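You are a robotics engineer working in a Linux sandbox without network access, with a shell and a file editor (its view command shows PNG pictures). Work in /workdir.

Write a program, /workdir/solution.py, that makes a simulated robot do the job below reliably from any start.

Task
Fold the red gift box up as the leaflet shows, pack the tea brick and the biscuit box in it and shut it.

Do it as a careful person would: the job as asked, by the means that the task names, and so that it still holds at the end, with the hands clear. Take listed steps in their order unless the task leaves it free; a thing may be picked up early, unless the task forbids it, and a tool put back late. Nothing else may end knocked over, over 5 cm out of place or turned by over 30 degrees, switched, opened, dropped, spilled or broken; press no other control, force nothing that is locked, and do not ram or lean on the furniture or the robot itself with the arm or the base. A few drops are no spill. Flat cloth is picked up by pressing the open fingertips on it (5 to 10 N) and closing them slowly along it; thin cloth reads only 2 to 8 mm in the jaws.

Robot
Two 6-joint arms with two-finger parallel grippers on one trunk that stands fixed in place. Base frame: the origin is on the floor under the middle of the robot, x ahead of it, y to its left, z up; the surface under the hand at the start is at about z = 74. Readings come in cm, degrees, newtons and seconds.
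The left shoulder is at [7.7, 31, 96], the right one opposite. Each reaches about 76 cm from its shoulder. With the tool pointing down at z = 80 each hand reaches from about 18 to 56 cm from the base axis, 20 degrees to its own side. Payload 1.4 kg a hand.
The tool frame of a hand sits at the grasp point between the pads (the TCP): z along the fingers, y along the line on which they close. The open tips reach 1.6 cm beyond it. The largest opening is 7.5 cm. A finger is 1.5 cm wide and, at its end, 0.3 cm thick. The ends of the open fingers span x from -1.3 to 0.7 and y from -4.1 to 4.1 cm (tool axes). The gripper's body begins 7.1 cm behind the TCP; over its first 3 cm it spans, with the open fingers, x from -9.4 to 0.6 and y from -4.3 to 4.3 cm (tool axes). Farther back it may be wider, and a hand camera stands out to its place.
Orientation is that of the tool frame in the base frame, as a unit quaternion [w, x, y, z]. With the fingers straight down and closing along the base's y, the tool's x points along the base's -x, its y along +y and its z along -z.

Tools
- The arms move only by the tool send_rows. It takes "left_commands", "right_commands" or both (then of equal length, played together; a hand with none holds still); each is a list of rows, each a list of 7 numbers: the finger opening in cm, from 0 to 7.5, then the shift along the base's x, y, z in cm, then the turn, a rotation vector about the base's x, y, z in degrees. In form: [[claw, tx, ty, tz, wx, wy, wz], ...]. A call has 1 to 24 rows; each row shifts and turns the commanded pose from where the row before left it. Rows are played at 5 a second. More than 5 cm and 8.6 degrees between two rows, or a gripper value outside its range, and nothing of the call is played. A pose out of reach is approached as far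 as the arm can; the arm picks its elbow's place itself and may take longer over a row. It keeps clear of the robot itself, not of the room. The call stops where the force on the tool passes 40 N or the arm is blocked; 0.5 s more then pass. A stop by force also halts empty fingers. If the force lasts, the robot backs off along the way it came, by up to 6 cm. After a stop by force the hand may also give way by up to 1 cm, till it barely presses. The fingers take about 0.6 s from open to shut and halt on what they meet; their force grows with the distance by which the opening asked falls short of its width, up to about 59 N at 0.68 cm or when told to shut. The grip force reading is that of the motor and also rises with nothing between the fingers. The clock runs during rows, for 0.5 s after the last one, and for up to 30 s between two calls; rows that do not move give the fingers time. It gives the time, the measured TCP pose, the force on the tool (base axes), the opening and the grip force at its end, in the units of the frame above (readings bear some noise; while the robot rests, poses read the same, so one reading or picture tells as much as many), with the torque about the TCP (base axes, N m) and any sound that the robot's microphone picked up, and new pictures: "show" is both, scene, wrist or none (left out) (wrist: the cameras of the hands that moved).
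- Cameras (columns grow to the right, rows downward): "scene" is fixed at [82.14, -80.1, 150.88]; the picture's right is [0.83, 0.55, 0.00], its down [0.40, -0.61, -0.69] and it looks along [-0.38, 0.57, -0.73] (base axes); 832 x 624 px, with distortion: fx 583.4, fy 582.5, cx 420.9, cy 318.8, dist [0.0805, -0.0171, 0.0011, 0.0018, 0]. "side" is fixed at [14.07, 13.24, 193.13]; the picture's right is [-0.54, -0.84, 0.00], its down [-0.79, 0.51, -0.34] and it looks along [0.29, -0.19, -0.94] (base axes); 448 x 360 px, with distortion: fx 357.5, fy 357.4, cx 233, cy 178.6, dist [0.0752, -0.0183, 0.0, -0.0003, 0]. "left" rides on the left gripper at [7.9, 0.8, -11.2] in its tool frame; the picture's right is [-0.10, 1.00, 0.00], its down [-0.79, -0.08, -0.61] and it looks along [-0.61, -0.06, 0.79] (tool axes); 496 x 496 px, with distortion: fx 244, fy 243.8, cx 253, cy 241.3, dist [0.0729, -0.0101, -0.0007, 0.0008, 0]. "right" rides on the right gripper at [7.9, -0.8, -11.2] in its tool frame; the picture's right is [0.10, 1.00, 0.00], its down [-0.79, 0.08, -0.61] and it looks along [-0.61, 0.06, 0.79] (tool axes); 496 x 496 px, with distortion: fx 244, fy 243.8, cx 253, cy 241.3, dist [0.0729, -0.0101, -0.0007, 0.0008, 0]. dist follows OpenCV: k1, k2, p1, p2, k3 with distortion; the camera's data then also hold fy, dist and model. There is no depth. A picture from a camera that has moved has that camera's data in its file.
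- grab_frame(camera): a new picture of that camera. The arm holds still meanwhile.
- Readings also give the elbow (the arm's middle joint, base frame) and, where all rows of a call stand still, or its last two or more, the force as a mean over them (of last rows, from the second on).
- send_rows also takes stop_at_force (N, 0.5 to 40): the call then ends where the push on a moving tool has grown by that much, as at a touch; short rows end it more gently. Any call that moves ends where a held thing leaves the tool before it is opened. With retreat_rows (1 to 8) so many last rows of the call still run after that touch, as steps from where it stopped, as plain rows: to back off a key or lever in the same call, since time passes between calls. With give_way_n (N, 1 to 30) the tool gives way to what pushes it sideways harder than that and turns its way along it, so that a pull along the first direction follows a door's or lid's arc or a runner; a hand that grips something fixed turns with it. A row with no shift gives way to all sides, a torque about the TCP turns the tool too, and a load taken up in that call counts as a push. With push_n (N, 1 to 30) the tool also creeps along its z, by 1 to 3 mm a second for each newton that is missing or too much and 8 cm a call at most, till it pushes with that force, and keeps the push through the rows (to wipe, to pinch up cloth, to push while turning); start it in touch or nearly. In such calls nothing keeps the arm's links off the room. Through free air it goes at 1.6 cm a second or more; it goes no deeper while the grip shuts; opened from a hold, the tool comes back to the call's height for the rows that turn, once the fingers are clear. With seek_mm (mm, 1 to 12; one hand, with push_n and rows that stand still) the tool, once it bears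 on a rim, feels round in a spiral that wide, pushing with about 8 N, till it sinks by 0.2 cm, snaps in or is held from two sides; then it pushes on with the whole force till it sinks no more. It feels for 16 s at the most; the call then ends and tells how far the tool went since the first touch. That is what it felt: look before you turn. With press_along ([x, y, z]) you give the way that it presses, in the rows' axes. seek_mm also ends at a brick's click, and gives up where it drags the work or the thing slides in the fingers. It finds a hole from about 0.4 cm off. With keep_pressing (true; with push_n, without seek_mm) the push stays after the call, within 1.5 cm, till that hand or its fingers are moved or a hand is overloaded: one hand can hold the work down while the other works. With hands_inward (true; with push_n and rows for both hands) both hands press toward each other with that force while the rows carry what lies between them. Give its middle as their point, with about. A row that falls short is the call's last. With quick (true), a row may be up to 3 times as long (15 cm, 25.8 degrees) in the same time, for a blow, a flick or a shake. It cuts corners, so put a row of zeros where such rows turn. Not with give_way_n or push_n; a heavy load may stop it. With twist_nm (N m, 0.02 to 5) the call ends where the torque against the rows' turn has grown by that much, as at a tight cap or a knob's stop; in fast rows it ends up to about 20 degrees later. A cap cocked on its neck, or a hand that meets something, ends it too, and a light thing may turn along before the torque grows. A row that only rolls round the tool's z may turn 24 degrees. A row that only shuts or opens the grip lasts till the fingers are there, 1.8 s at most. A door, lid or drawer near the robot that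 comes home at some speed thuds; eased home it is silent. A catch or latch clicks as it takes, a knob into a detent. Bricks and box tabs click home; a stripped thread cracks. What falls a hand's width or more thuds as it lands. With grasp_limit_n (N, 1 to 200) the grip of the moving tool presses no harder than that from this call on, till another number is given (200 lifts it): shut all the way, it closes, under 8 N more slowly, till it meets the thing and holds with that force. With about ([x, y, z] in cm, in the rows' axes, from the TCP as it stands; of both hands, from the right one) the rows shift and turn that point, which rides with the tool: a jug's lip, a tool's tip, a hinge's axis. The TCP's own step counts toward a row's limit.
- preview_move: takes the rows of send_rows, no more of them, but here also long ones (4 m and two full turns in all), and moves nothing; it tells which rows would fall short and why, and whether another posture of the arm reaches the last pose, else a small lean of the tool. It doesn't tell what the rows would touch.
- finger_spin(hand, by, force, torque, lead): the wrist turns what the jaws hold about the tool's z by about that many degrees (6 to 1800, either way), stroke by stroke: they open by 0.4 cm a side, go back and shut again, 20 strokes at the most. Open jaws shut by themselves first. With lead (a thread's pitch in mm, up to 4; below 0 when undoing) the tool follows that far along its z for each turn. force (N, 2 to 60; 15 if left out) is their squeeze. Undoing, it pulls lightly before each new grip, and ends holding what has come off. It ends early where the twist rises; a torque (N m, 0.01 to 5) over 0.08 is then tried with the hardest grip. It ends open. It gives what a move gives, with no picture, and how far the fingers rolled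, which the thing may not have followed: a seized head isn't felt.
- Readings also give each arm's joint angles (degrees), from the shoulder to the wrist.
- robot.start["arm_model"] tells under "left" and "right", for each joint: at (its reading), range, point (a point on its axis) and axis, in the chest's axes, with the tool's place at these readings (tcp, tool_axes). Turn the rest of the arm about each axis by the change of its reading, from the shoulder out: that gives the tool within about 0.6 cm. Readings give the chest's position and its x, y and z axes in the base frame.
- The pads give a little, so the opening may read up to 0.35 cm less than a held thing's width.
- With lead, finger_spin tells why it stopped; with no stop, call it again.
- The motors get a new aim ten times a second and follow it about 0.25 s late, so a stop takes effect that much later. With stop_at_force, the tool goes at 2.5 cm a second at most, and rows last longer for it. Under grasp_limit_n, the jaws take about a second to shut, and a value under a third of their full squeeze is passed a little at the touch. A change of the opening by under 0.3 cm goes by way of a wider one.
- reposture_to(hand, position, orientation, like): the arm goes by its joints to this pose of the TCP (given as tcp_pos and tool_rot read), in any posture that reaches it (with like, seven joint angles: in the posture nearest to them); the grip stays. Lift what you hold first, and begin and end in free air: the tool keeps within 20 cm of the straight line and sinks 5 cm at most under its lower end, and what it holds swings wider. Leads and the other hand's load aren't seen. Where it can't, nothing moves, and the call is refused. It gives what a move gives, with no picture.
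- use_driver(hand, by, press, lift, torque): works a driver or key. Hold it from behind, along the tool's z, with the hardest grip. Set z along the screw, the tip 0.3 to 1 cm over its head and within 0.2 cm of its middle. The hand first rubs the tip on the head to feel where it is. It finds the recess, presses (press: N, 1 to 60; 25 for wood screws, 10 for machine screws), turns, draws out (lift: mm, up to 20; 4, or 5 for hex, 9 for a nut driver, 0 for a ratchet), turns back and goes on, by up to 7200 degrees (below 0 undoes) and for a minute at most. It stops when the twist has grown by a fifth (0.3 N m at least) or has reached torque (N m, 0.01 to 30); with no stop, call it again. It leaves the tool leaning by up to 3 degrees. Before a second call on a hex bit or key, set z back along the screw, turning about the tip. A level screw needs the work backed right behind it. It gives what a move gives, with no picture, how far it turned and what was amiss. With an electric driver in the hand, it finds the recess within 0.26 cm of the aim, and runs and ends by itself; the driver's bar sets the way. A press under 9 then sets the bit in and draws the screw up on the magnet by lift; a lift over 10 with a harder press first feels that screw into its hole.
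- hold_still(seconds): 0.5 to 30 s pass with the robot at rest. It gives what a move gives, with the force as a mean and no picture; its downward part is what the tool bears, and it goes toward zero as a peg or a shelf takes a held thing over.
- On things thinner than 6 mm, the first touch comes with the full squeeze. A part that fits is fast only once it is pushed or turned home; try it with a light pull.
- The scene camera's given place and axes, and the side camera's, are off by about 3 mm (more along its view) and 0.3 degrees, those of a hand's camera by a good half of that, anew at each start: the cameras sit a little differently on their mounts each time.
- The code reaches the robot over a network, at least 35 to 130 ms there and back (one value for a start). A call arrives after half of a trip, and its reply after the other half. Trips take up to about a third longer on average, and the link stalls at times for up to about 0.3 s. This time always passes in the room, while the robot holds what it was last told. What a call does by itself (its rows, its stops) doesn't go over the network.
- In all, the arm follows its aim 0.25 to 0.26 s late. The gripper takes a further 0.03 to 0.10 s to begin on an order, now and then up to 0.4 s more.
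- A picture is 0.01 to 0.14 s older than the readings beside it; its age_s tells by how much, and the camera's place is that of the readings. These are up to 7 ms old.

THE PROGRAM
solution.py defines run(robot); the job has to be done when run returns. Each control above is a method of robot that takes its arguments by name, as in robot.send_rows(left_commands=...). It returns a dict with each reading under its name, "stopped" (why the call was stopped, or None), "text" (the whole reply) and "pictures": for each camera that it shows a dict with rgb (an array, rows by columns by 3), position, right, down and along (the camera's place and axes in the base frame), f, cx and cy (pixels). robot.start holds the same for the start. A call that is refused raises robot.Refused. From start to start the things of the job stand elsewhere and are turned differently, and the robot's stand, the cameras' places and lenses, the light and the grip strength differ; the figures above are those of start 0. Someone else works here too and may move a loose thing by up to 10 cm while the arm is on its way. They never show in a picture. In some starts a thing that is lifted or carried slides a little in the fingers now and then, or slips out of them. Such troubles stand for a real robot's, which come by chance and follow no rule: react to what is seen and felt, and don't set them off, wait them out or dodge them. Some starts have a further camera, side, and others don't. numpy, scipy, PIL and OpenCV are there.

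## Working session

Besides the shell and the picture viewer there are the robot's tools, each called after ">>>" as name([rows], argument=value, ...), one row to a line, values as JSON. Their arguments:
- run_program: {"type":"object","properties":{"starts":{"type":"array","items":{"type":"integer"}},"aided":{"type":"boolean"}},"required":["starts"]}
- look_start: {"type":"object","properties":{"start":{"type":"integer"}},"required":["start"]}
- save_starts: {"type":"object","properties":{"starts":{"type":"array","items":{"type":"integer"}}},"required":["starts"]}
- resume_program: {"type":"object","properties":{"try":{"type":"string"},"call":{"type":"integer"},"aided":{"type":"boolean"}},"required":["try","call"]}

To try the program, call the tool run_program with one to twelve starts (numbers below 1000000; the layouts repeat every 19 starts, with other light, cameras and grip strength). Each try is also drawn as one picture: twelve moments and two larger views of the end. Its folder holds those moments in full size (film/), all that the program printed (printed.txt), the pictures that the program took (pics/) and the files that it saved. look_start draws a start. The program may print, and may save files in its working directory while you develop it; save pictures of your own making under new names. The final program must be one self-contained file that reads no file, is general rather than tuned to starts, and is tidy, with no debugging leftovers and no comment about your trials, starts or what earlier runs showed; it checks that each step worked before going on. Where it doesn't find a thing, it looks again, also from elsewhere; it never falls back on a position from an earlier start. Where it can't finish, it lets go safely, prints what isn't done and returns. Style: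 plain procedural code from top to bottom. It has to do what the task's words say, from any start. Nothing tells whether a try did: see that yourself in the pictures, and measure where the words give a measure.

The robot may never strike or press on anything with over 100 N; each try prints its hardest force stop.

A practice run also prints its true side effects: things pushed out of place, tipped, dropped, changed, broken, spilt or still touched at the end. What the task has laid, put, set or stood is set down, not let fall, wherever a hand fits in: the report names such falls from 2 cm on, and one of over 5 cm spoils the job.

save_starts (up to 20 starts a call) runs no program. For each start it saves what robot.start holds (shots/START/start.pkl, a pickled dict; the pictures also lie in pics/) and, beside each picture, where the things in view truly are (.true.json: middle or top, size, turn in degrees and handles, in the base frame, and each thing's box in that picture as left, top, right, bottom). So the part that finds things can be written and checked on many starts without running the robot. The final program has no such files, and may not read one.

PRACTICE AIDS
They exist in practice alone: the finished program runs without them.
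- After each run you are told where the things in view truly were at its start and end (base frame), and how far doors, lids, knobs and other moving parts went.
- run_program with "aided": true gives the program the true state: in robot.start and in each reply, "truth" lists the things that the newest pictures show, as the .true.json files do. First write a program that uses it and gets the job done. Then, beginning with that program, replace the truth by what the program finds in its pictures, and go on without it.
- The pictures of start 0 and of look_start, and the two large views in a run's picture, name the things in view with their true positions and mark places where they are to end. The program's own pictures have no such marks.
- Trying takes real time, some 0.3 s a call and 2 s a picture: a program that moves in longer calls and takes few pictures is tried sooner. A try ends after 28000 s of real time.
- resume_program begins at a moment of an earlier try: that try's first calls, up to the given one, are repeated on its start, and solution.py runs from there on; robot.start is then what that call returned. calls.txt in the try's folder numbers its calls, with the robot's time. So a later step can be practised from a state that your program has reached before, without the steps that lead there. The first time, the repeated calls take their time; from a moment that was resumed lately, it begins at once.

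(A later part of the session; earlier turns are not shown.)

```bash
cd /workdir; sed -n 330,650p dev/steps.py
```

```text
def crank_back_wall(hand, start, end, pitch):
    """Turn the back wall up by one of its ears."""
    grip = grip_ear(hand, start, pitch, 3.4)

    def cranked(angle, force):
        return turned_about(grip, (5.9, 0, 0.15), rot_y(start - angle), force=rot_y(-angle - 37) @ [-0.5 * angle / 10, 0, force])

    for angle in stops(start, end, 20):
        guess(4, back=angle)
        nudge(hand, cranked(angle, 2), speed=10)
    return cranked


def crease_back_wall(hand):
    """Turn the back wall upright in two grips; let go, it stays more than half way up."""
    s = SIDE[hand]
    press(other(hand), (-0.3, -5.2 * s), (0, 27, 9 * s), 15)
    for start, end, pitch, rest in ((0, 56, -6, 25), (25, 92, -16, 46))[int(angles()["back"] > 14):]:
        cranked = crank_back_wall(hand, start, end, pitch)
        wait(3 if start == 0 else 8)
        guess(4, back=rest)
        move(10, **{hand: [cranked(a, 0) for a in stops(end, rest, 10)]})
        move(10, 1, **{hand: raised(hand, 0, 4)})
        dev("free")


def on_side_wall(hand, z, gap, force=0.0, y=9.5):
    return way((-0.4, y * SIDE[hand], z), (0, 30, 0), gap, force=(0, 0, -force))


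def start_roll(hand):
    """Get a side flap between the open fingers, with its outer wall upright and its inner wall level."""
    a = angles()
    outer, bend = a[hand + " outer"], a[hand + " top"] + a[hand + " inner"]
    if outer < 20 and bend < 50:
        raise_side(hand, 7.5)
        path = [on_flap(hand, 90, 72, 27, 7.5, 3.5, 3.6), on_flap(hand, 90, 90, 25, 7.5, 2)]
    elif bend < 70:
        path = [on_flap(hand, outer - 12, bend - 10, 25, 7.5), on_flap(hand, 90, 40, 25, 7.5, 1),
                on_flap(hand, 90, 70, 25, 7.5, 2), on_flap(hand, 90, 90, 25, 7.5, 2)]
    else:
        path = [straddle(hand, outer, bend - 12, 35, spare=2.5), straddle(hand, outer, bend, 35),
                straddle(hand, (outer + 90) / 2, bend, 28), straddle(hand, 90, bend, 18)]
    if np.linalg.norm(path[0][0] - aimed(hand)[0]) > 6:
        swing(**{hand: raised_from(path[0], 4)})
    guess_side(hand, 4, 90, 90)
    move(8, **{hand: path})
    return max(bend, 90)


def clamp_side(hand):
    """Shut the fingers till the inner wall stands upright. Its tabs rub on the floor, so ease off where it sticks."""
    move(4, 1, **{hand: on_side_wall(hand, 1.4, 1.9, 2)})
    for squeeze in (0.8, 0.6, 0.4, 0.0, 0.0, 0.0):
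        move(4, 2, **{hand: on_side_wall(hand, 1.4, squeeze, 2 if squeeze > 0.7 else -3)})
        trace(hand)
        width = S["reply"][hand + "_finger_gap"]
        if width < 1.1:
            return
        move(4, 1, **{hand: on_side_wall(hand, 1.4, width + 0.3)})
    raise Trouble("the %s inner wall sticks" % hand)


def roll_side(hand):
    """Straddle a side flap and shut the fingers on it, which turns its inner wall down."""
    bend = start_roll(hand)
    guess_side(hand, 4, 90, 145)
    move(6, **{hand: [straddle(hand, 90, a, roll) for a, roll in ((98, 18), (110, 10), (125, 4), (142, 0)) if a > bend]})
    trace(hand)
    wait(7)
    guess_side(hand, 2, 90, 180)
    move(6, **{hand: [straddle(hand, 90, 150, -1, 5.3), straddle(hand, 90, 160, -1, 5.6)]})
    trace(hand)


def seat_tabs(hand):
    """Work a rolled wall between the fingers, then press on the inner edge of its top, till its tabs click."""
    clamp_side(hand)
    for cycle, (z, drag) in enumerate(((1.4, 3), (1.4, 3), (2.0, 6), (2.0, 6))):
        if cycle > 1:
            move(4, **{hand: on_side_wall(hand, z, 1.3)})
        move(4, 2, **{hand: [on_side_wall(hand, z, 0.8, force) for force in (3, 13)]})
        trace(hand)
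        S["x"][PLACE_AT:PLACE_AT + 2] += rot_z(place()[2])[:2, 1] * (tip_now(hand) - tip_aimed(hand))[1]
        move(4, 1, **{hand: [on_side_wall(hand, z, gap, drag) for gap in (0.8, 1.3)]})
        trace(hand)
        if S["clicks"]:
            break
    move(10, **{hand: [on_side_wall(hand, 1.7, 3.0), on_side_wall(hand, 8.3, 3.0)]})
    for y in (9.25, 9.0, 9.5):
        move(10, **{hand: on_side_wall(hand, 8.0, 0.0, y=y)})
        for force in (4, 14):
            move(2, 1, **{hand: on_side_wall(hand, 7.1, 0.0, force, y)})
            trace(hand)
        move(10, **{hand: on_side_wall(hand, 8.5, 0.0, y=y)})
        if S["clicks"] or "DRY" in globals():
            return
    raise Trouble("the %s wall's tabs did not click" % hand)


def see_side(hand):
    """Find out how a side flap stands after a failed roll. Tells whether it is rolled in."""
    flap = [ANGLE_AT[hand + part] for part in (" outer", " top", " inner")]
    guess_side(hand, 6, 90, 180)
    step_back("back")
    views = views_of(S["reply"])
    outer, bend = max(((outer, bend) for outer in (3, 30, 45, 57, 70, 90) for bend in (15, 35, 75, 95, 115, 180)),
                      key=lambda pair: cover(views, dict(zip(flap, (pair[0], pair[1] / 2, pair[1] / 2)))))
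    guess_side(hand, 6, outer, bend)
    look()
    return (outer, bend) == (90, 180)


def set_side(hand, hold, held):
    """Roll a side wall in, while the other hand holds the box; a wall that springs open is rolled again."""
    S["clicks"], rolled = 0, False
    for attempt in range(3):
        mark("roll " + hand)
        try:
            if attempt or not held:
                hold(other(hand))
            if rolled:
                astride_side_wall(hand)
            else:
                roll_side(hand)
            return seat_tabs(hand)
        except Trouble as trouble:
            print("%s side wall: %s" % (hand, trouble))
            move(10, 2, **{hand: [raised(hand, 0), raised(hand, 0, 7.0)]})
            move(10, **{hand: raised_to(hand, 10)})
            release(other(hand))
            rolled = see_side(hand)
    raise Trouble("the %s side wall does not stay rolled in" % hand)


def hold_back_wall(hand):
    """Keep the back wall upright by its ear."""
    start = angles()["back"]
    cranked = crank_back_wall(hand, start, 89, start - 42)
    move(8, 1, "both", **{hand: cranked(89, 2)})
    loosen_place(0.7, 2.0)
    look("back")
    if angles()["back"] < 70:
        raise Trouble("the back wall has not come up")


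def release(hand):
    """Let go of the back wall's ear or of a side wall, and rise clear of it."""
    loose(hand, 4.0)
    move(10, **{hand: way((-1, 9.5 * SIDE[hand], 10), (0, 40, 0), 4.0)})


def astride_side_wall(hand):
    if tip_aimed(hand)[2] > 9:
        swing(**{hand: on_side_wall(hand, 9.5, 3.0)})
    move(10, **{hand: [on_side_wall(hand, 8.5, 3.0), on_side_wall(hand, 3.0, 3.0)]})


def hold_side_wall(hand):
    astride_side_wall(hand)
    move(10, 3, **{hand: on_side_wall(hand, 3.0, 0.0)})
    move(10, **{hand: on_side_wall(hand, 3.0, 0.0, 14)})


def loose(hand, gap=4.5):
    """Stop pushing, and open the fingers where they are."""
    move(10, 1, **{hand: [raised(hand, 0), raised(hand, 0, gap)]})


def straddle(hand, outer, fold, roll, r=4.6, spare=0.0):
    """The inner fingertip on the inner wall, and the outer finger against the outer wall."""
    s = SIDE[hand]
    pos, tool = on_flap(hand, outer, fold, roll, r=r)[:2]
    tip = to_box(pos + tool @ TIP)
    across, up = 9.95 - s * tip[1], 6.6 - tip[2]
    if roll > 0:
        gap = (across * np.sin(outer * RAD) + tip[2] * np.cos(outer * RAD)) / np.sin((outer + roll) * RAD)
    else:
        gap = across * np.cos(roll * RAD) - up * np.sin(roll * RAD)
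    force = (0, -s * np.interp(fold, (90, 110, 150, 180), (1, 2, 1, 0)), np.interp(fold, (90, 150, 180), (-2, -2.5, -2)))
    return way(tip, (0, 30, -s * roll), min(gap + spare, 7.5), -int(s), NO_FORCE if spare else force)


def on_lid(point, tilt):
    """A point given along the lid, across it and off its inner face; the lid leans forward by the tilt."""
    return [5.9, 0, 0.15] + rot_y(-angles()["back"]) @ [6.51, 0, 0] + rot_y(-90 - tilt) @ np.asarray(point, float)


def lid_tilt():
    return angles()["back"] + angles()["lid"] - 90


def hold_front_wall(hand):
    def at(z, gap, force=0.0):
        return way((-6.05, 5.5 * SIDE[hand], z), (-90 * SIDE[hand], 48, 0), gap, force=(0, 0, -force))

    swing(**{hand: at(10, 3)})
    move(10, **{hand: at(3.6, 3)})
    move(10, 3, **{hand: at(3.6, 0)})
    pinched(hand, "front wall")
    if not at_work_place(0.6, 2.0):
        set_place(WORK_PLACE)
        move(3, 1, **{hand: at(3.6, 0)})
    move(10, **{hand: at(3.6, 0, 14)})


def crease_wing(hand):
    """Twist a wing square, then pinch it flat against the lid, so that it springs back to square and no farther."""
    s, name, tilt = SIDE[hand], hand + " wing", lid_tilt()
    tool = rot_y(-tilt) @ tool_axes(-90 * s, 61, 0)

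    def held(angle, gap, r=3.0):
        point = on_lid([6.3, 8.7 * s, 0] + rot_x(s * angle) @ [0, r * s, 0], tilt)
        return way(point, rot_y(-tilt) @ tool_axes(s * (angle - 90), 48, 0), gap)

    def behind(angle, force=0.0, r=3.7):
        along, normal = rot_x(s * angle) @ [0, s, 0], rot_x(s * angle) @ [0, 0, 1]
        point = [6.3, 8.7 * s, 0] + r * along - 0.45 * normal
        gap = point[2] + np.interp(angle, (100, 125, 150), (3.5, 1.0, 0.4))
        return way(on_lid(point, tilt), tool, min(gap, 7.5), -int(s), (0, normal[1] * force, 0))

    def pinch(gap):
        return way(on_lid((6.3, 5.6 * s, max(gap / 2 - 0.4, 0.2)), tilt), tool, gap)

    hold_front_wall(other(hand))
    swing(**{hand: raised_from(held(12, 4.5, 7.0), 2)})
    move(10, **{hand: held(5, 4.5)})
    move(10, 2, **{hand: held(5, 0)})
    pinched(hand, name)
    guess(4, **{name: 105})
    move(10, **{hand: [held(a, 0) for a in stops(5, 105, 12)]})
    guess(4, **{name: 52})
    move(12, **{hand: [held(a, 0) for a in stops(105, 52, 15)]})
    move(12, **{hand: [held(52, 3), held(52, 3, 7.0), behind(25, r=7.0), behind(35)]})
    guess(4, **{name: 172})
    move(8, **{hand: [behind(a, min((a - 45) / 16, 4.5)) for a in stops(50, 155, 18)]})
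    trace(hand)
    move(6, 2, **{hand: pinch(0.0)})
    trace(hand)
    pinched(hand, name, 0.35)
    wait(2)
    guess(4, **{name: 99})
    move(8, **{hand: [pinch(1.2)] + [behind(a, r=3.3) for a in (150, 125, 100, 70)] + [behind(50, r=7.0)]})
    trace(hand)
    loose(other(hand))
    guess(1.5, back=85, lid=0)


def crease_tuck(hand, depth=100):
    """Pinch the tuck flap and turn it forward. It has to stay springy, as it holds the lid shut."""
    s, start = SIDE[hand], lid_tilt()

    def held(angle, gap, back=0.0):
        tilt = start - angle / 10
        point = on_lid([11.44, 3 * s, 0] + rot_y(-angle) @ [2.6, 0, 0], tilt)
        return way(point, rot_y(-tilt - angle) @ tool_axes(-90 * s, 50, 0), gap, at=(0, 0, back))

    hold_front_wall(other(hand))
    swing(**{hand: held(0, 5, 7)})
    move(10, **{hand: held(0, 5)})
    move(10, 3, **{hand: held(0, 0)})
    pinched(hand, "tuck flap")
    guess(4, tuck=depth)
    for angle in stops(0, depth, 35):
        move(8, **{hand: [held(a, 0) for a in (angle - 20, angle - 10, angle)]})
    trace(hand)
    guess(6, tuck=0.52 * depth)
    move(10, **{hand: [held(a, 0) for a in stops(depth, 0.52 * depth, 12)]})
    move(10, 1, **{hand: held(0.52 * depth, 4)})
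    move(10, **{hand: held(0.52 * depth, 4, 7)})
    loose(other(hand))
    guess(4, lid=angles()["lid"])


def roof(hand, tilt, tuck, force, r=3.6):
    """One fingertip on the tuck flap, pushing toward the lid's hinge, and the other on the lid."""
    s, lean = SIDE[hand], np.interp(tilt, (22, 60), (0, 33))
    tip, hinge = on_lid([11.44, -s, 0] + rot_y(-tuck) @ [r, 0, -0.15], tilt), on_lid((0, -s, -0.15), tilt)
    inward, normal = (hinge - tip) / np.linalg.norm(hinge - tip), rot_y(-90 - tilt)[:, 2]
    gap = (hinge - tip) @ normal / (rot_y(-lean)[:, 0] @ normal) + np.interp(tuck, (85, 100), (1.5, 0))
    push = force * inward + min(force / 2.5, 2.4) * rot_y(90) @ inward
    return way(tip, rot_y(-lean) @ tool_axes(-90 * s, 25, 0), min(gap, 7.5), -int(s), push, PAD)


def on_top_of_lid(hand, tilt, lean, force, gap=6.0):
    s = SIDE[hand]
    return way(on_lid((8.6, -s, -0.15), tilt), rot_y(-lean) @ tool_axes(-90 * s, 25, 0), gap, int(s),
               force * rot_y(-90 - tilt)[:, 2], PAD)


def behind_box(hand, out, force=0.0, aside=0.0):
    """Both open fingers against the back wall."""
    s = SIDE[hand]
    return way((7.1 + out, (2.6 + aside) * s, 5.4 + aside / 2), (0, -8, -36 * s), 7.5, -int(s), (-force, 0, 0))


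def shut_lid(hand):
    """Fold the tuck flap in with one finger while the other brings the lid down; the other hand backs the box."""
    stop, start, tuck = other(hand), lid_tilt(), angles()["tuck"]
    swing(**{stop: behind_box(stop, 2, aside=10), hand: raised_from(roof(hand, start, tuck - 14, 0, 4.6), 3)})
    move(8, **{stop: [behind_box(stop, 2), behind_box(stop, 0)], hand: roof(hand, start, tuck - 14, 0, 4.6)})
    move(8, **{hand: [roof(hand, min(start + 5, 45), 75, 2, 4.1), roof(hand, min(start + 10, 45), 92, 3.5)]})
    trace(hand)
    for tilt, tuck, force in ((14, 101, 4.5), (28, 106, 5.5), (42, 111, 6.5), (52, 113, 7), (61, 113, 7), (70, 112, 6)):
        if tilt < start + 10:
            continue
        guess(4, lid=tilt + 90 - angles()["back"], tuck=tuck)
        push = roof(hand, tilt, tuck, force)
        move(6, **{hand: push, stop: behind_box(stop, 0, max((rot_z(-place()[2]) @ push[3])[0] - 2, 0))})
        trace(hand)
    move(4, **{hand: on_top_of_lid(hand, 77, 17, 4.5, 4.4), stop: behind_box(stop, 0.7)})
    trace(hand)
    move(6, **{hand: on_top_of_lid(hand, 82, -3, 4.5)})
    trace(hand)
    guess(3, lid=180 - angles()["back"], tuck=90)
    move(3, **{hand: on_top_of_lid(hand, 90, -8, 7)})
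    trace(hand)
    S["shut"] = tip_now(hand, SIDE[hand], PAD)[2] < tip_aimed(hand, SIDE[hand], PAD)[2] + 0.4
    wait(20)
    move(8, **{stop: [behind_box(stop, 2), behind_box(stop, 2, aside=10)], hand: on_top_of_lid(hand, 72, -8, 0)})
    trace(hand)
```

```bash
cd /workdir; cat dev/front.py dev/job.py
```

```text
# ---------------------------------------------------------------- looking round
LOOKOUTS = (((38, 32, 100), -30, 20), ((34, 40, 98), 5, 10), ((30, 38, 101), -15, 25), ((38, 34, 99), 35, 5))


def lookout(hand, number=0):
    (x, y, z), yaw, pitch = LOOKOUTS[number]
    return np.array([x, y * SIDE[hand], z], float), tool_axes(yaw * SIDE[hand], pitch), 0.0, NO_FORCE


def look_round(find, enough, what):
    """Look over the table from one place after another, till the thing is found."""
    views = []
    for number in range(len(LOOKOUTS)):
        views += views_of(swing(1, "both", **both(lambda h: lookout(h, number))))
        score, spot = find(views)
        dev("round " + what, score * 100, *spot)
        if score > enough - 0.04 * number:
            return spot, views
    raise Trouble("the %s is not to be seen" % what)


def locate_blank():
    spot, views = look_round(find_blank, 0.6, "blank")
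    for i, spread in enumerate((2.0, 2.0, 4.0)):
        expect(PLACE_AT + i, spot[i], spread)
    fit_views([view for view in views if view["name"] not in HANDS])
    seen(fit_views(views))


def blank_in_place(reply):
    """Fit the blank to new pictures. If it is not where it was, keep nothing of them."""
    views, kept = views_of(reply), (S["x"].copy(), S["cov"].copy())
    seen(fit_views(views))
    dev("shares", *(100 * view["found"] / max(view["shown"], 1) for view in views))
    if any(view["shown"] > 40 and view["found"] < 0.4 * view["shown"] for view in views):
        S["x"], S["cov"] = kept
        return False
    return True


def calibrate(hand):
    """Show the blank to a hand's camera in several postures, which tells how far the arm is from its readings."""
    s = SIDE[hand]
    for shift, (yaw, pitch, roll) in (((-4, 10, 20), (-40, 5, 0)), ((-8, 4, 12), (0, 10, -15)),
                                      ((0, 5, 10), (-100, 10, 15)), ((-4, 10, 20), (-50, 20, 10))):
        middle = np.r_[np.clip(place()[:2], (37, -6), (41, 6)), TABLE_Z]
        pose = middle + np.multiply(shift, (1, s, 1)), tool_axes(yaw * s, pitch, roll * s), 0.0
        if not blank_in_place(swing(1, "both", **{hand: pose})):
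            locate_blank()
    swing(**{hand: lookout(hand)})


# ---------------------------------------------------------------- the goods
PARKING = {"tea brick": np.array([46.0, 47.5, 0.0]), "biscuit box": np.array([45.0, -43.0, 0.0])}
PACK_PITCH = 30


def at_item(spot, z, pitch, gap):
    tool = tool_axes(spot[2], pitch)
    return np.array([*spot[:2], TABLE_Z + z]) - tool @ TIP, tool, gap, NO_FORCE


def trunk_room(pos, tool):
    """How far the gripper's body and its camera stay from the beam that carries the arms."""
    points = pos + np.array([[-9.4, -5, -7], [-9.4, 5, -7], [9.5, 0, -11], [0, -6.4, -7], [0, 6.4, -7]]) @ tool.T
    return np.min(np.maximum(points[:, 0] - 16, points[:, 2] - 84))


def best_grip(hand, spot):
    """Where the fingertips go and how they lean: square across the item's middle if the arm allows."""
    options = []
    for yaw in (spot[2] % 180, spot[2] % 180 - 180):
        for skew in (0, -12, 12, -24, 24):
            for pitch in (PACK_PITCH, 20, 40, 10):
                for short in (0.0, 1.5):
                    grip = np.r_[spot[:2] - short * rot_z(yaw)[:2, 0], yaw + skew]
                    low, high = (at_item(grip, z, pitch, 0)[:2] for z in (0.9, 7))
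                    room = min(joint_room(joints_for(hand, *low)), joint_room(joints_for(hand, *high)))
                    cost = abs(skew) / 3 + abs(pitch - PACK_PITCH) / 5 + 2 * short + abs(yaw) / 60
                    options.append((min(room, 12) - cost - 100 * (min(room, trunk_room(*low)) < 3), grip, pitch))
    score, grip, pitch = max(options, key=lambda option: option[0])
    if score < -50:
        raise Trouble("an item lies out of reach")
    return grip, pitch


def near_box(spot):
    """Whether a spot lies in or beside the box, once its walls stand."""
    return angles()["left outer"] > 45 and abs(to_box(np.r_[spot[:2], TABLE_Z])[1]) < 18


def spot_under(hand):
    pos, tool = hand_pose(hand)
    return np.r_[(pos + tool @ TIP)[:2], np.degrees(np.arctan2(-tool[0, 1], tool[1, 1]))]


def locate_item(name):
    return look_round(lambda views: find_item(views, name), 0.66, name)[0]


def hover_over(name):
    """Bring the open fingers over an item, and correct its place by the hand's camera."""
    hand = HANDLER[name]
    for _ in range(5):
        last = S["spot"].pop(name) if name in S["spot"] else locate_item(name)
        grip, pitch = best_grip(hand, last)
        views = views_of(swing(1, "wrist", **{hand: at_item(grip, 9 if near_box(grip) else 7, pitch, 7.5)}))
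        score, spot = refine_item(views, name, last)
        item_seen(name, score, spot)
        if score > 0.5:
            if np.linalg.norm(spot[:2] - last[:2]) < 2.5 and abs(spot[2] - last[2]) < 20:
                return best_grip(hand, spot)
            S["spot"][name] = spot
    raise Trouble("the %s cannot be made out" % name)


def holding(name):
    return abs(S["reply"][HANDLER[name] + "_finger_gap"] - ITEMS[name][1] + 0.1) < 0.5


def pick_up(name):
    hand = HANDLER[name]
    grip, pitch = hover_over(name)
    move(8, **{hand: [at_item(grip, z, pitch, 7.5) for z in (5, 2.6)]})
    move(3, 1, **{hand: at_item(grip, 0.9, pitch, 7.5)})
    trace(hand)
    move(8, 3, **{hand: at_item(grip, 0.9, pitch, 0.0)})
    S["load"] = name
    move(8, **{hand: at_item(grip, 2.4, pitch, 0.0)})
    trace(hand)
    if not holding(name):
        raise Trouble("the fingers missed the %s" % name)
    return grip, pitch


def set_aside(name, grip, pitch):
    """Set the held item down at the side, clear of the folding."""
    hand, spot = HANDLER[name], PARKING[name]
    move(12, **{hand: [at_item(grip + f * (spot - grip), 2.4, pitch, 0.0) for f in (0.25, 0.5, 0.75, 1)]})
    move(4, 1, **{hand: at_item(spot, 0.8, pitch, 0.0)})
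    if not holding(name):
        raise Trouble("the %s slipped" % name)
    S["load"], S["spot"][name] = None, spot.copy()
    move(8, 2, **{hand: at_item(spot, 0.8, pitch, 7.5)})
    move(12, **{hand: raised(hand, 7)})


def park(name):
    set_aside(name, *pick_up(name))
    swing(**{HANDLER[name]: lookout(HANDLER[name])})


def handle(step, name):
    """Do something with an item; if it is missed or lost, let go, look for it and begin again."""
    hand = HANDLER[name]
    for _ in range(4):
        try:
            return step(name)
        except Trouble as trouble:
            print("%s: %s" % (name, trouble))
            if S["load"]:
                S["load"], S["spot"][name] = None, spot_under(hand)
            move(8, 2, **{hand: raised(hand, 0, 7.5)})
            move(10, **{hand: raised_to(hand, 10)})
    raise Trouble("the %s cannot be handled" % name)


# ---------------------------------------------------------------- sliding the blank to the work place
ENDS = ((8.3, 14.97), (-8.3, 14.97), (0.0, 23.35))  # opposite edges: back ears, front ears, side flaps


def route():
    """Places on the way: first back from the leaflet's corner of the table, then across, then forward."""
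    start = place().copy()
    outline = np.array([to_base((x, y, 0)) for name in NAMES for x, y in PANELS[name][3]])
    room = min(to_base((8.3, y, 0))[0] for y in (-16.2, 16.2)) - 27.5
    back = start - [np.clip(min(outline[outline[:, 1] < 2, 0].max(initial=0) - 56, room), 0, 3.5), 0, 0]
    if np.linalg.norm((start - WORK_PLACE) / (1, 1, 3)) < 4:
        corners = [start, WORK_PLACE]
    else:
        corners = [start, back, np.r_[min(back[0], WORK_PLACE[0]), WORK_PLACE[1:]], WORK_PLACE]
    return [a + f * (b - a) for a, b in zip(corners, corners[1:]) if np.any(a != b)
            for f in stops(0, 1, 2.5 / np.linalg.norm((b - a) / (1, 1, 3)))]


def reach_along(places, ends):
    """Through how many of these places both hands can keep hold of these ends."""
    start, count = place().copy(), 0
    for where in [start] + places:
        set_place(where)
        if not all(reachable(h, pose, 5) and pose[0][0] > 27 for h, pose in over_ends(*ends).items()):
            break
        count += 1
    set_place(start)
    return count


def rise(hand):
    """How much of its hold on the table a fingertip loses for each newton that it pushes inward in vain."""
    give = give_of(hand)
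    return -SIDE[hand] * give[2, 1] / give[2, 2]


def clamp_ends(x, reach):
    """The fingertip that lifts more easily stands still, and the other pushes the blank up against it."""
    land_at_ends(x, reach)
    firm = max(HANDS, key=rise)
    set_place(np.r_[to_base((0, edge_tip(firm)[1] - SIDE[firm] * reach, 0))[:2], place()[2]])
    move(2.5, **{firm: edge_way(firm, x, reach, 0, 0, (2, -5)), other(firm): edge_way(other(firm), x, reach, 0, 0, (5, -4))})
    move(3, 1, **both(lambda h: edge_way(h, x, reach, 0, 0, (6, -5))))
    dev("clamp " + firm, edge_tip("left")[1] - edge_tip("right")[1] - 2 * reach, edge_tip("left")[2], edge_tip("right")[2], *map(rise, HANDS))


def slide_blank(places, x, reach):
    """Squeeze the blank end to end and slide it over the table, as long as it stays between the fingertips."""
    clamp_ends(x, reach)
    while places and edge_tip("left")[1] - edge_tip("right")[1] > 2 * reach - 1.7:
        paths = both(lambda h: [])
        for where in places[:2]:
            before = both(lambda h: to_base((x, SIDE[h] * reach, 0)))
            set_place(where)
            for h in HANDS:
                step = to_box(before[h]) - (x, SIDE[h] * reach, 0)
                force = 6, -4.5 - 3 * max(rise(h) - 0.6, 0)
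                paths[h].append(edge_way(h, x, reach, 0, 0, force, drag=-2.5 * step / max(np.linalg.norm(step), 0.2)))
        move(5, **paths)
        dev("span", edge_tip("left")[1] - edge_tip("right")[1] - 2 * reach, edge_tip("left")[2], edge_tip("right")[2])
        places = places[2:]
    leave_ends(x, reach)


def at_work_place(cm, degrees):
    return np.linalg.norm(place()[:2] - WORK_PLACE[:2]) < cm and abs(place()[2] - WORK_PLACE[2]) < degrees


def bring_blank():
    for attempt in range(8):
        if at_work_place(0.6 + 0.12 * attempt, 1.5 + 0.3 * attempt):
            return
        ends = max(ENDS, key=lambda pair: reach_along(route(), pair))
        count = reach_along(route(), ends)
        dev("ends", *ends, count, len(route()))
        if count < 2:
            raise Trouble("the blank lies out of reach")
        loosen_place(0.1, 0.3)
        if blank_in_place(swing(1, "both", **over_ends(*ends))):
            slide_blank(route()[:count - 1 if count <= len(route()) else None], *ends)
            if blank_in_place(S["reply"]):
                continue
        locate_blank()
    raise Trouble("the blank could not be brought to the work place")


# ---------------------------------------------------------------- the job
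def lift_flaps(name, grip, least, **expected):
    """Pry two opposite flaps off the table, so that a finger gets under them."""
    for _ in range(6):
        mark("pry " + name)
        bring_blank()
        try:
            pry(*grip)
        except Trouble as trouble:
            print("%s: %s" % (name, trouble))
            step_back()
        for hand in HANDS:
            for part, (angle, spread) in expected.items():
                guess(spread, **{hand + " " + part: angle})
        look()
        if min(angles()[hand + " " + name] for hand in HANDS) > least:
            return
    raise Trouble("the %s flaps do not lift" % name)


def get_ready():
    locate_blank()
    for hand in HANDS:
        calibrate(hand)
    for name in ITEMS:
        handle(park, name)
    lift_flaps("inner", (0, 16.7, 6.65, 3.3, 40, 46), 6, outer=(0, 1), top=(3, 1), inner=(11, 8))
    lift_flaps("back ear", (8.3, 9.5, 5.47, 2, 20, 34), 8, back_ear=(14, 7))


def fold_walls_and_ears():
    for hand in HANDS:
        fold(crease_back_ear, hand, hand + " back ear", 78)
    fold(loosen_front, "left", "front", 14)
    fold(crease_front_wall, "left", "front", 74)
    for hand in HANDS:
        fold(crease_front_ear, hand, hand + " front ear", 78)
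    fold(crease_back_wall, "left", "back", 38)


def roll_side_walls():
    fold(bend_side, "right", "right outer", 35)
    WATCH[:] = ['B', 'Ro', 'Rt', 'Ri']
    set_side("right", hold_back_wall, False)
    hold_side_wall("right")
    release("left")
    swing(1, "both", left=aside("left"))
    loosen_place(0.4, 1.0)
    guess(2, back=87)
    look()
    WATCH[:] = ['B', 'Lo', 'Lt', 'Li']
    set_side("left", hold_side_wall, True)
    loose("right")
    guess(3, back=85)
    step_back()


def pack_goods():
    WATCH[:] = ['F', 'B']
    for name in ITEMS:
        mark("pack " + name)
        handle(pack, name)


def shut_box():
    WATCH[:] = ['F', 'B', 'lid', 'tuck', 'Lw', 'Rw']
    for hand in HANDS:
        fold(crease_wing, hand, hand + " wing", 80)
    fold(crease_tuck, "right", "tuck", 35)
    fold(shut_lid, "left", "lid", 85)
    if not S["shut"]:
        raise Trouble("the lid does not go all the way down")


def give_up():
    """Let go and take both hands out of the way."""
    try:
        let_go()
        move(10, **both(lambda h: raised_to(h, 16)))
    except Trouble as trouble:
        print("The hands could not be taken clear: %s" % trouble)


JOB = (("laying out the blank", get_ready), ("folding the walls and ears", fold_walls_and_ears),
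       ("rolling the side walls", roll_side_walls), ("packing the goods", pack_goods), ("shutting the lid", shut_box))


def run(robot):
    begin(robot)
    for number, (_, step) in enumerate(JOB):
        try:
            step()
        except (Trouble, robot.Refused) as trouble:
            print("Stopped: %s. Not done: %s." % (trouble, ", ".join(what for what, _ in JOB[number:])))
            give_up()
            return
    print("The box is folded, packed and shut.")
```

```bash
cd /workdir; cat dev/pack.py dev/dbg.py; cat /tmp/t.py; cat dev/L.py
```

```text
# ---------------------------------------------------------------- packing
PACKED = {"tea brick": 3.0, "biscuit box": -3.4}  # side by side across the box, end on to the back wall
OVER_WALLS = 12.5  # an item that has swung down in the fingers still clears the walls


def lie_in_hand(name, views):
    """How far the held item's middle lies ahead of the fingertips and above them."""
    pos, tool = hand_pose(HANDLER[name])
    level = tool @ tool_axes(0, PACK_PITCH).T

    def held(figures):
        return pos + tool @ TIP + level @ (figures[:3] + (0, 0, 0.15)), level @ rot_y(figures[3])

    figures, score = fit_item(views, name, held, np.array([1.0, 0.1, 0.07, 0.6]))
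    any_lie = fit_item(views, name, held, np.array([1.0, 0.1, 0.4, 15.0]))[1]
    dev("in hand", *figures, score * 100, any_lie * 100)
    if any_lie > score + 0.2:
        raise Trouble("the %s has slid in the fingers" % name)
    return figures[:3] if score > 0.4 else np.array([0.4, 0, 0])


def lower_into_box(name):
    """Lower the held item between the walls, move it up to the back wall and set it on the floor."""
    hand, middle = HANDLER[name], np.array([0.4, PACKED[name]])

    def over(z, gap=0.0, force=0.0):
        return way((*middle, z), (0, PACK_PITCH, 0), gap, force=(0, 0, -force))

    move(10, 1, "wrist", **{hand: over(OVER_WALLS)})
    if not holding(name):
        raise Trouble("the %s slipped" % name)
    loosen_place(0.3, 1.0)
    look()
    offset = lie_in_hand(name, views_of(S["reply"]))
    middle[0] -= offset[0]
    for _ in range(3):
        move(6, 1, **{hand: over(8.6)})
        middle -= 0.7 * (tip_now(hand) - tip_aimed(hand))[:2] * (1, 0)
        move(4, **{hand: over(5.0 - offset[2])})
        trace(hand)
        if tip_now(hand)[2] < 6.0 - offset[2]:
            break
        middle[0] += 0.5
    else:
        raise Trouble("the %s does not pass between the walls" % name)
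    move(6, **{hand: over(2.3 - offset[2])})
    middle[0] = 1.3 - offset[0] - (tip_now(hand) - tip_aimed(hand))[0]
    move(3, **{hand: over(2.1 - offset[2])})
    move(2, 1, **{hand: over(1.2 - offset[2], force=2)})
    trace(hand)
    if not holding(name) or tip_now(hand)[2] > 2.0 - offset[2]:
        raise Trouble("the %s did not reach the floor of the box" % name)
    S["load"] = None
    move(6, 1, **{hand: over(1.2 - offset[2], ITEMS[name][1] + 0.9)})
    move(10, **{hand: over(9.5, ITEMS[name][1] + 0.9)})


def see_packed(name):
    """Look down into the box and make sure that the item lies there."""
    hand = HANDLER[name]
    for x, z, pitch in ((-4, 12, 10), (-3, 10, 5)):
        view, = views_of(move(12, 1, "wrist", **{hand: way((x, PACKED[name], z), (0, pitch, 0), 7.5)}))
        rim = np.array([to_base((*corner, 6.6)) for corner in CORNERS[[0, 2, 6, 4], :2] * (11.2, 17.8)])
        uv = np.round(np.clip(to_pixels(*camera_of(view), rim)[0], -2000, 2000)).astype(np.int32)
        view[name] = evidence(view, name) * cv2.fillConvexPoly(np.zeros_like(view["red"]), uv, 1.0)
        spot = np.r_[to_base((0.9, PACKED[name], 0))[:2], place()[2]]
        score, found = refine_item([view], name, spot)
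        item_seen(name, score, found)
        if score > 0.25:
            return
    S["spot"][name] = spot
    raise Trouble("the %s is not to be seen in the box" % name)


def see_box(hand):
    swing(1, "both", **{hand: aside(hand)})
    loosen_place(0.7, 2.0)
    look()


def pack(name):
    """Carry an item over the side wall into the box. If it does not go in, take it back."""
    hand, s = HANDLER[name], SIDE[HANDLER[name]]
    way_in = [way((x, y * s, z), (0, PACK_PITCH, 0)) for x, y, z in ((0, 25, 2.6), (-3.5, 20, OVER_WALLS), (-3.5, 8, OVER_WALLS))]
    grip, pitch = pick_up(name)
    if pitch != PACK_PITCH and not near_box(grip):
        set_aside(name, grip, pitch)
        grip, pitch = pick_up(name)
    try:
        move(12, **{hand: at_item(grip, OVER_WALLS, pitch, 0.0) if near_box(grip) else way_in})
        lower_into_box(name)
    except Trouble:
        if S["load"] and holding(name):
            move(8, **{hand: [raised_to(hand, OVER_WALLS)] + way_in[::-1]})
            set_aside(name, spot_under(hand), PACK_PITCH)
            see_box(hand)
        raise
    see_packed(name)
    see_box(hand)
    item_at(name)

import pickle, time
np.set_printoptions(suppress=True, precision=2, linewidth=200)
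LOG = []
SHORT = {"front wall": "F", "back wall": "B", "lid": "lid", "tuck flap": "tuck", "left front ear": "LFe", "left back ear": "LBe",
         "right front ear": "RFe", "right back ear": "RBe", "left outer wall": "Lo", "left wall top": "Lt", "left inner wall": "Li",
         "right outer wall": "Ro", "right wall top": "Rt", "right inner wall": "Ri", "left lid wing": "Lw", "right lid wing": "Rw"}
def truth(reply=None):
    return {t["name"].replace("red gift box ", ""): t for t in (reply or S["reply"]).get("truth", [])}
def tstr(reply=None):
    T = truth(reply); b = T.get("red gift box"); out = ""
    if b: out = "box %s %.0f t%s" % (b["centre"], b["yaw"] + 90, b.get("tilt"))
    return out + " " + " ".join("%s=%.0f" % (SHORT[k], T[k]["now"]) for k in SHORT if k in T and abs(T[k]["now"]) > 1)
def note(reply, tracks):
    LOG.append(dict(t=reply["time_s"], shown=bool(reply.get("pictures")), want={h: S["want"][h].copy() for h in HANDS}, drag={h: S["drag"][h].copy() for h in HANDS},
                    aim=dict(S["aim"]), push=dict(S["push"]), gap=dict(S["gap"]), x=S["x"].copy(), cov=S["cov"].copy(), r={**reply, "pictures": {}, "text": ""}))
    for k in reply:
        if any(w in k for w in ("leant", "sound", "heard", "click")): print("   !", k, reply[k])
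def say(tag, *hands):
    r = S["reply"]
    print("#%d %s" % (len(LOG), tag), " ".join("%s %s d%s F%s" % (h[0].upper(), tip_now(h), tip_now(h) - tip_aimed(h), np.round(r.get(h + "_mean force", r[h + "_ft_force"]), 0)) for h in hands), tstr())
def dump():
    pickle.dump(LOG, open("log.pkl", "wb"))
def resume(run, call):
    L = pickle.load(open("/workdir/runs/%s/log.pkl" % run, "rb"))
    e = [l for l in L if abs(l["t"] - S["reply"]["time_s"]) < 0.3][-1] if call is None else L[call - 1]
    for k in ("want", "drag", "aim", "push", "gap", "x", "cov"): S[k] = e[k]
    LOG.extend({**l, "r": {**l["r"], "pictures": {}, "text": ""}} for l in L[:call])
import builtins
OUT = open("log.txt", "w") if "DRY" not in globals() and __name__ not in ("sol", "__main__") else None
def print(*a, **k):
    builtins.print(*a, **k, file=OUT, flush=True)
    if OUT and str(a[0]).startswith(("Stopped", "The box")): builtins.print("#%d" % len(LOG), *a)
run_job = globals().get("run")
def run(robot):
    try:
        if "main" in globals():
            begin(robot); main()
        else:
            run_job(robot)
    except Trouble as e:
        print("TROUBLE", e); builtins.print("TROUBLE #%d" % len(LOG), e)
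    finally:
        dump()
def calibrate_dev():
    b = truth()["red gift box"]
    S["x"][PLACE_AT:PLACE_AT + 3] = [*b["centre"][:2], b["yaw"] + 90]
    fit_views([v for v in views_of(S["reply"]) if v["name"] not in HANDS])
    c = np.array([place()[0], place()[1], TABLE_Z])
    for h in HANDS:
        s = SIDE[h]
        for d, o in (((-4, 10, 20), (-40, 5, 0)), ((-8, 4, 12), (0, 10, -15)), ((0, 5, 10), (-100, 10, 15)), ((-4, 10, 20), (-50, 20, 10))):
            swing(rest=1, show="wrist", **{h: (c + np.array(d) * [1, s, 1], tool_axes(o[0] * s, o[1], o[2] * s), 0.0)})
            print(h, "%.2f" % fit_views(views_of(S["reply"])), place(), end="; ")
        swing(**{h: (np.array([30, 30 * s, 96.0]), tool_axes(-30 * s, 10), 0.0)})
    print("\n", S["x"][:18], "\n", S["x"][18:36])
def sync_place(off):
    b = truth()["red gift box"]
    S["x"][PLACE_AT:PLACE_AT + 2] = np.array(b["centre"][:2]) + off
def place_offset():
    return place()[:2] - np.array(truth()["red gift box"]["centre"][:2])
def fine():
    return ' '.join('%s=%.1f' % (SHORT[k], t['now']) for k, t in truth().items() if k in SHORT and abs(t['now']) > .15)
def rep(tag, h, finger=0):
    r = S["reply"]; b = truth().get("red gift box")
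    print("#%d" % len(LOG), tag, tip_now(h, finger), "d", tip_now(h, finger) - tip_aimed(h, finger), "F", np.round(rot_z(-place()[2]) @ r[h + "_ft_force"], 0), fine(), b and (b["centre"], b["yaw"] + 90))
def seen(share):
    if LOG: LOG[-1].update(x=S["x"].copy(), cov=S["cov"].copy())
    T = truth(); a = angles(); b = T.get("red gift box")
    full = {"front": "front wall", "back": "back wall", "lid": "lid", "tuck": "tuck flap"}
    for h in HANDS:
        full.update({h + " " + k: h + " " + v for k, v in (("front ear", "front ear"), ("back ear", "back ear"), ("outer", "outer wall"), ("top", "wall top"), ("inner", "inner wall"), ("wing", "lid wing"))})
    out = ["%s %.0f/%s" % (SHORT[full[n]], a[n], "%.0f" % T[full[n]]["now"] if full[n] in T else "?") for n in a
           if abs(a[n]) > 2.5 or (full[n] in T and abs(T[full[n]]["now"]) > 2.5)]
    print("#%d look %.2f" % (len(LOG), share), np.round(place(), 1), b and (b["centre"][:2], b["yaw"] + 90, b.get("tilt")), " ".join(out))
def first(run, call):
    if "DRY" in globals():
        L = pickle.load(open("/workdir/runs/%s/log.pkl" % run, "rb")); S["reply"] = L[call - 1]["r"]
    resume(run, call)
    if not all(np.linalg.norm(read_pose(LOG[-1]["r"], h)[0] - read_pose(S["reply"], h)[0]) < 0.5 for h in HANDS): print("DIVERGED", LOG[-1]["t"], S["reply"]["time_s"])
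QUIET = [False]
def trace(h):
    if not QUIET[0]: print(" #%d %s" % (len(LOG), h[0]), np.round(tip_aimed(h), 1), np.round(tip_now(h) - tip_aimed(h), 1), np.round(rot_z(-place()[2]) @ S["push"][h]), "F", np.round(rot_z(-place()[2]) @ S["reply"][h + "_ft_force"]), "g%.2f" % S["reply"][h + "_finger_gap"], " ".join("%s=%.0f" % (SHORT[k], t["now"]) for k, t in truth().items() if k in SHORT and (not WATCH or SHORT[k] in WATCH) and abs(t["now"]) > 1))
WATCH = []
def dev(tag, *v):
    if not QUIET[0] or tag != "pry": print("  ", tag, *np.round(v, 1), " ".join("%s=%.0f" % (SHORT[k], t["now"]) for k, t in truth().items() if k in SHORT and (not WATCH or SHORT[k] in WATCH) and abs(t["now"]) > 1), (truth().get("red gift box") or {}).get("tilt") or "")
def item_seen(name, score, spot):
    t = truth().get(name)
    print("#%d %s %.2f" % (len(LOG), name, score), np.round(spot, 1), t and np.round([*(spot[:2] - t["centre"][:2]), (spot[2] - t["yaw"] + 90) % 180 - 90], 1))
def item_at(name):
    t = truth().get(name)
    print(name, t and (to_box(np.array(t["centre"])), t["yaw"], t.get("tilt")))
def mark(tag):
    print("==", tag, "#%d t=%.0f" % (len(LOG), S["reply"]["time_s"]))
EASED = {}
def eased(hand, q, err):
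    import sys
    f = sys._getframe(3)
    while f.f_code.co_name in ("move", "swing", "nudge") or f.f_code.co_name.startswith("<"): f = f.f_back
    key = (f.f_code.co_name, f.f_lineno, hand)
    if err > EASED.get(key, (0.5,))[0] + 1: print("   eased", *key, np.round(q), round(err, 1))
    EASED[key] = max(EASED.get(key, (0,)), (round(err, 1), tuple(int(v) for v in q)))
exec(open('/workdir/dev/L.py').read())
run,a,b,h=sys.argv[1],int(sys.argv[2]),int(sys.argv[3]),sys.argv[4]; keys=sys.argv[5].split(',')
start_state(int(run.split('start')[1])); L=getlog(run)
for i in range(a,b+1):
    setstate(L[i-1]); T=truth(); bx=T.get('red gift box'); r=S['reply']
    print(i,np.round(tip_aimed(h),1),np.round(tip_now(h)-tip_aimed(h),1),'P',np.round(rot_z(-place()[2])@S['push'][h]),'F',np.round(rot_z(-place()[2])@r[h+'_ft_force']),'g%.1f/%.2f/%.0f'%(S['gap'][h],r[h+'_finger_gap'],r[h+'_grip_force']),' '.join('%s=%.0f'%(SHORT[k],t['now']) for k,t in sorted(T.items()) if k in SHORT and SHORT[k] in keys),bx and (*bx['centre'],bx['yaw']+90,bx.get('tilt')))
import sys; sys.path.insert(0,'/workdir/dev')
for f in ('k','v','est','find','mot','shape','steps','front','pack','job','dbg'): exec(open(f'/workdir/dev/{f}.py').read())
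from common import load,montage,loadpic
def getlog(run): return pickle.load(open(f'/workdir/runs/{run}/log.pkl','rb'))
def setstate(e):
    for k in ("want", "drag", "aim", "push", "gap", "x", "cov"): S[k] = e[k]
    S['reply']=e['r']
class R_: pass
def start_state(st):
    r=R_(); r.start=load(st%19); begin(r)
def entry_for(L,run,n):
    """log entry of picture number n, with its pictures put back"""
    import glob,os
    pics={os.path.basename(f)[4:-4]:loadpic(f[:-4]) for f in glob.glob(f'/workdir/runs/{run}/pics/{n:03d}_*.png')}
    h=next(k for k in pics if k in HANDS)
    def d(l):
        p,t=read_pose(l['r'],h); return np.linalg.norm(p+t@[7.9,.8*SIDE[h],-11.2]-pics[h]['position'])
    c=[i for i,l in enumerate(L) if d(l)<0.12]; i=min(c,key=lambda i:abs(i+1-n))
    return i,dict(L[i],r=dict(L[i]['r'],pictures=pics))
def picture_map(L,run):
    """call number -> picture number"""
    import glob,os,json
    out={}; last=-1
    nums=sorted({int(os.path.basename(f)[:3]) for f in glob.glob(f'/workdir/runs/{run}/pics/*.png')})
    for n in nums[1:]:
        cams={h:json.load(open(f'/workdir/runs/{run}/pics/{n:03d}_{h}.json'))['position'] for h in HANDS if os.path.exists(f'/workdir/runs/{run}/pics/{n:03d}_{h}.json')}
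        for i in range(last+1,len(L)):
            if all(np.linalg.norm(read_pose(L[i]['r'],h)[0]+read_pose(L[i]['r'],h)[1]@[7.9,.8*SIDE[h],-11.2]-c)<0.15 for h,c in cams.items()):
                out[i+1]=n; last=i; break
    return out
def with_pics(L,run,call,M):
    import glob,os
    pics={os.path.basename(f)[4:-4]:loadpic(f[:-4]) for f in glob.glob(f'/workdir/runs/{run}/pics/{M[call]:03d}_*.png')}
    setstate(dict(L[call-1],r=dict(L[call-1]['r'],pictures=pics))); S['x']=S['x'].copy(); S['cov']=S['cov'].copy()
    return views_of(S['reply'])
def overlay(V,name='box',crop=True):
    ims=[]
    for v in V:
        k,pos,axes=camera_of(v); m=box_mask(v,pos,axes,panel_frames(place(),angles())); im=np.clip(v['rgb']*1.3,0,255).astype(np.uint8); ev=evidence(v,name)
        e=np.stack([np.clip(ev,0,1)*255,np.clip(-ev,0,1)*120,np.clip(-ev,0,1)*120],-1).astype(np.uint8)
        for a in (im,e): cv2.drawContours(a,cv2.findContours(m,cv2.RETR_LIST,cv2.CHAIN_APPROX_NONE)[0],-1,(0,255,0),1)
        ys,xs=np.nonzero(m)
        if crop and len(ys):
            c=(ys.min()+ys.max())//2,(xs.min()+xs.max())//2; r=max(np.ptp(ys),np.ptp(xs))//2+30
            im,e=[cv2.resize(cv2.copyMakeBorder(a,400,400,400,400,0)[c[0]+400-r:c[0]+400+r,c[1]+400-r:c[1]+400+r],(300,300),interpolation=cv2.INTER_AREA) for a in (im,e)]
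        ims.append(np.vstack([im,e]))
    return ims
def picture_map(L,run):
    import glob,os
    return {n:n for n in sorted({int(os.path.basename(f)[:3]) for f in glob.glob(f'/workdir/runs/{run}/pics/*.png')})[1:]}
def logtext(run): return open(f'/workdir/runs/{run}/log.txt').read()
def picture_map(L,run):
    import glob,os,json
    nums=sorted({int(os.path.basename(f)[:3]) for f in glob.glob(f'/workdir/runs/{run}/pics/*.png')})[1:]
    calls=[i+1 for i,l in enumerate(L) if l.get('shown')]
    if calls: return dict(zip(calls,nums))
    cams={n:{h:json.load(open(f'/workdir/runs/{run}/pics/{n:03d}_{h}.json'))['position'] for h in HANDS if os.path.exists(f'/workdir/runs/{run}/pics/{n:03d}_{h}.json')} for n in nums}
    out={}
    for i,l in enumerate(L):
        at={h:read_pose(l['r'],h)[0]+read_pose(l['r'],h)[1]@[7.9,.8*SIDE[h],-11.2] for h in HANDS}
        c=[n for n in nums if i-3<=n<=i+50 and all(np.linalg.norm(at[h]-p)<0.13 for h,p in cams[n].items())]
        if c: out[i+1]=min(c,key=lambda n:(round(sum(np.linalg.norm(at[h]-p) for h,p in cams[n].items())/len(cams[n])/.04),abs(n-1.08*i)))
    return out
```

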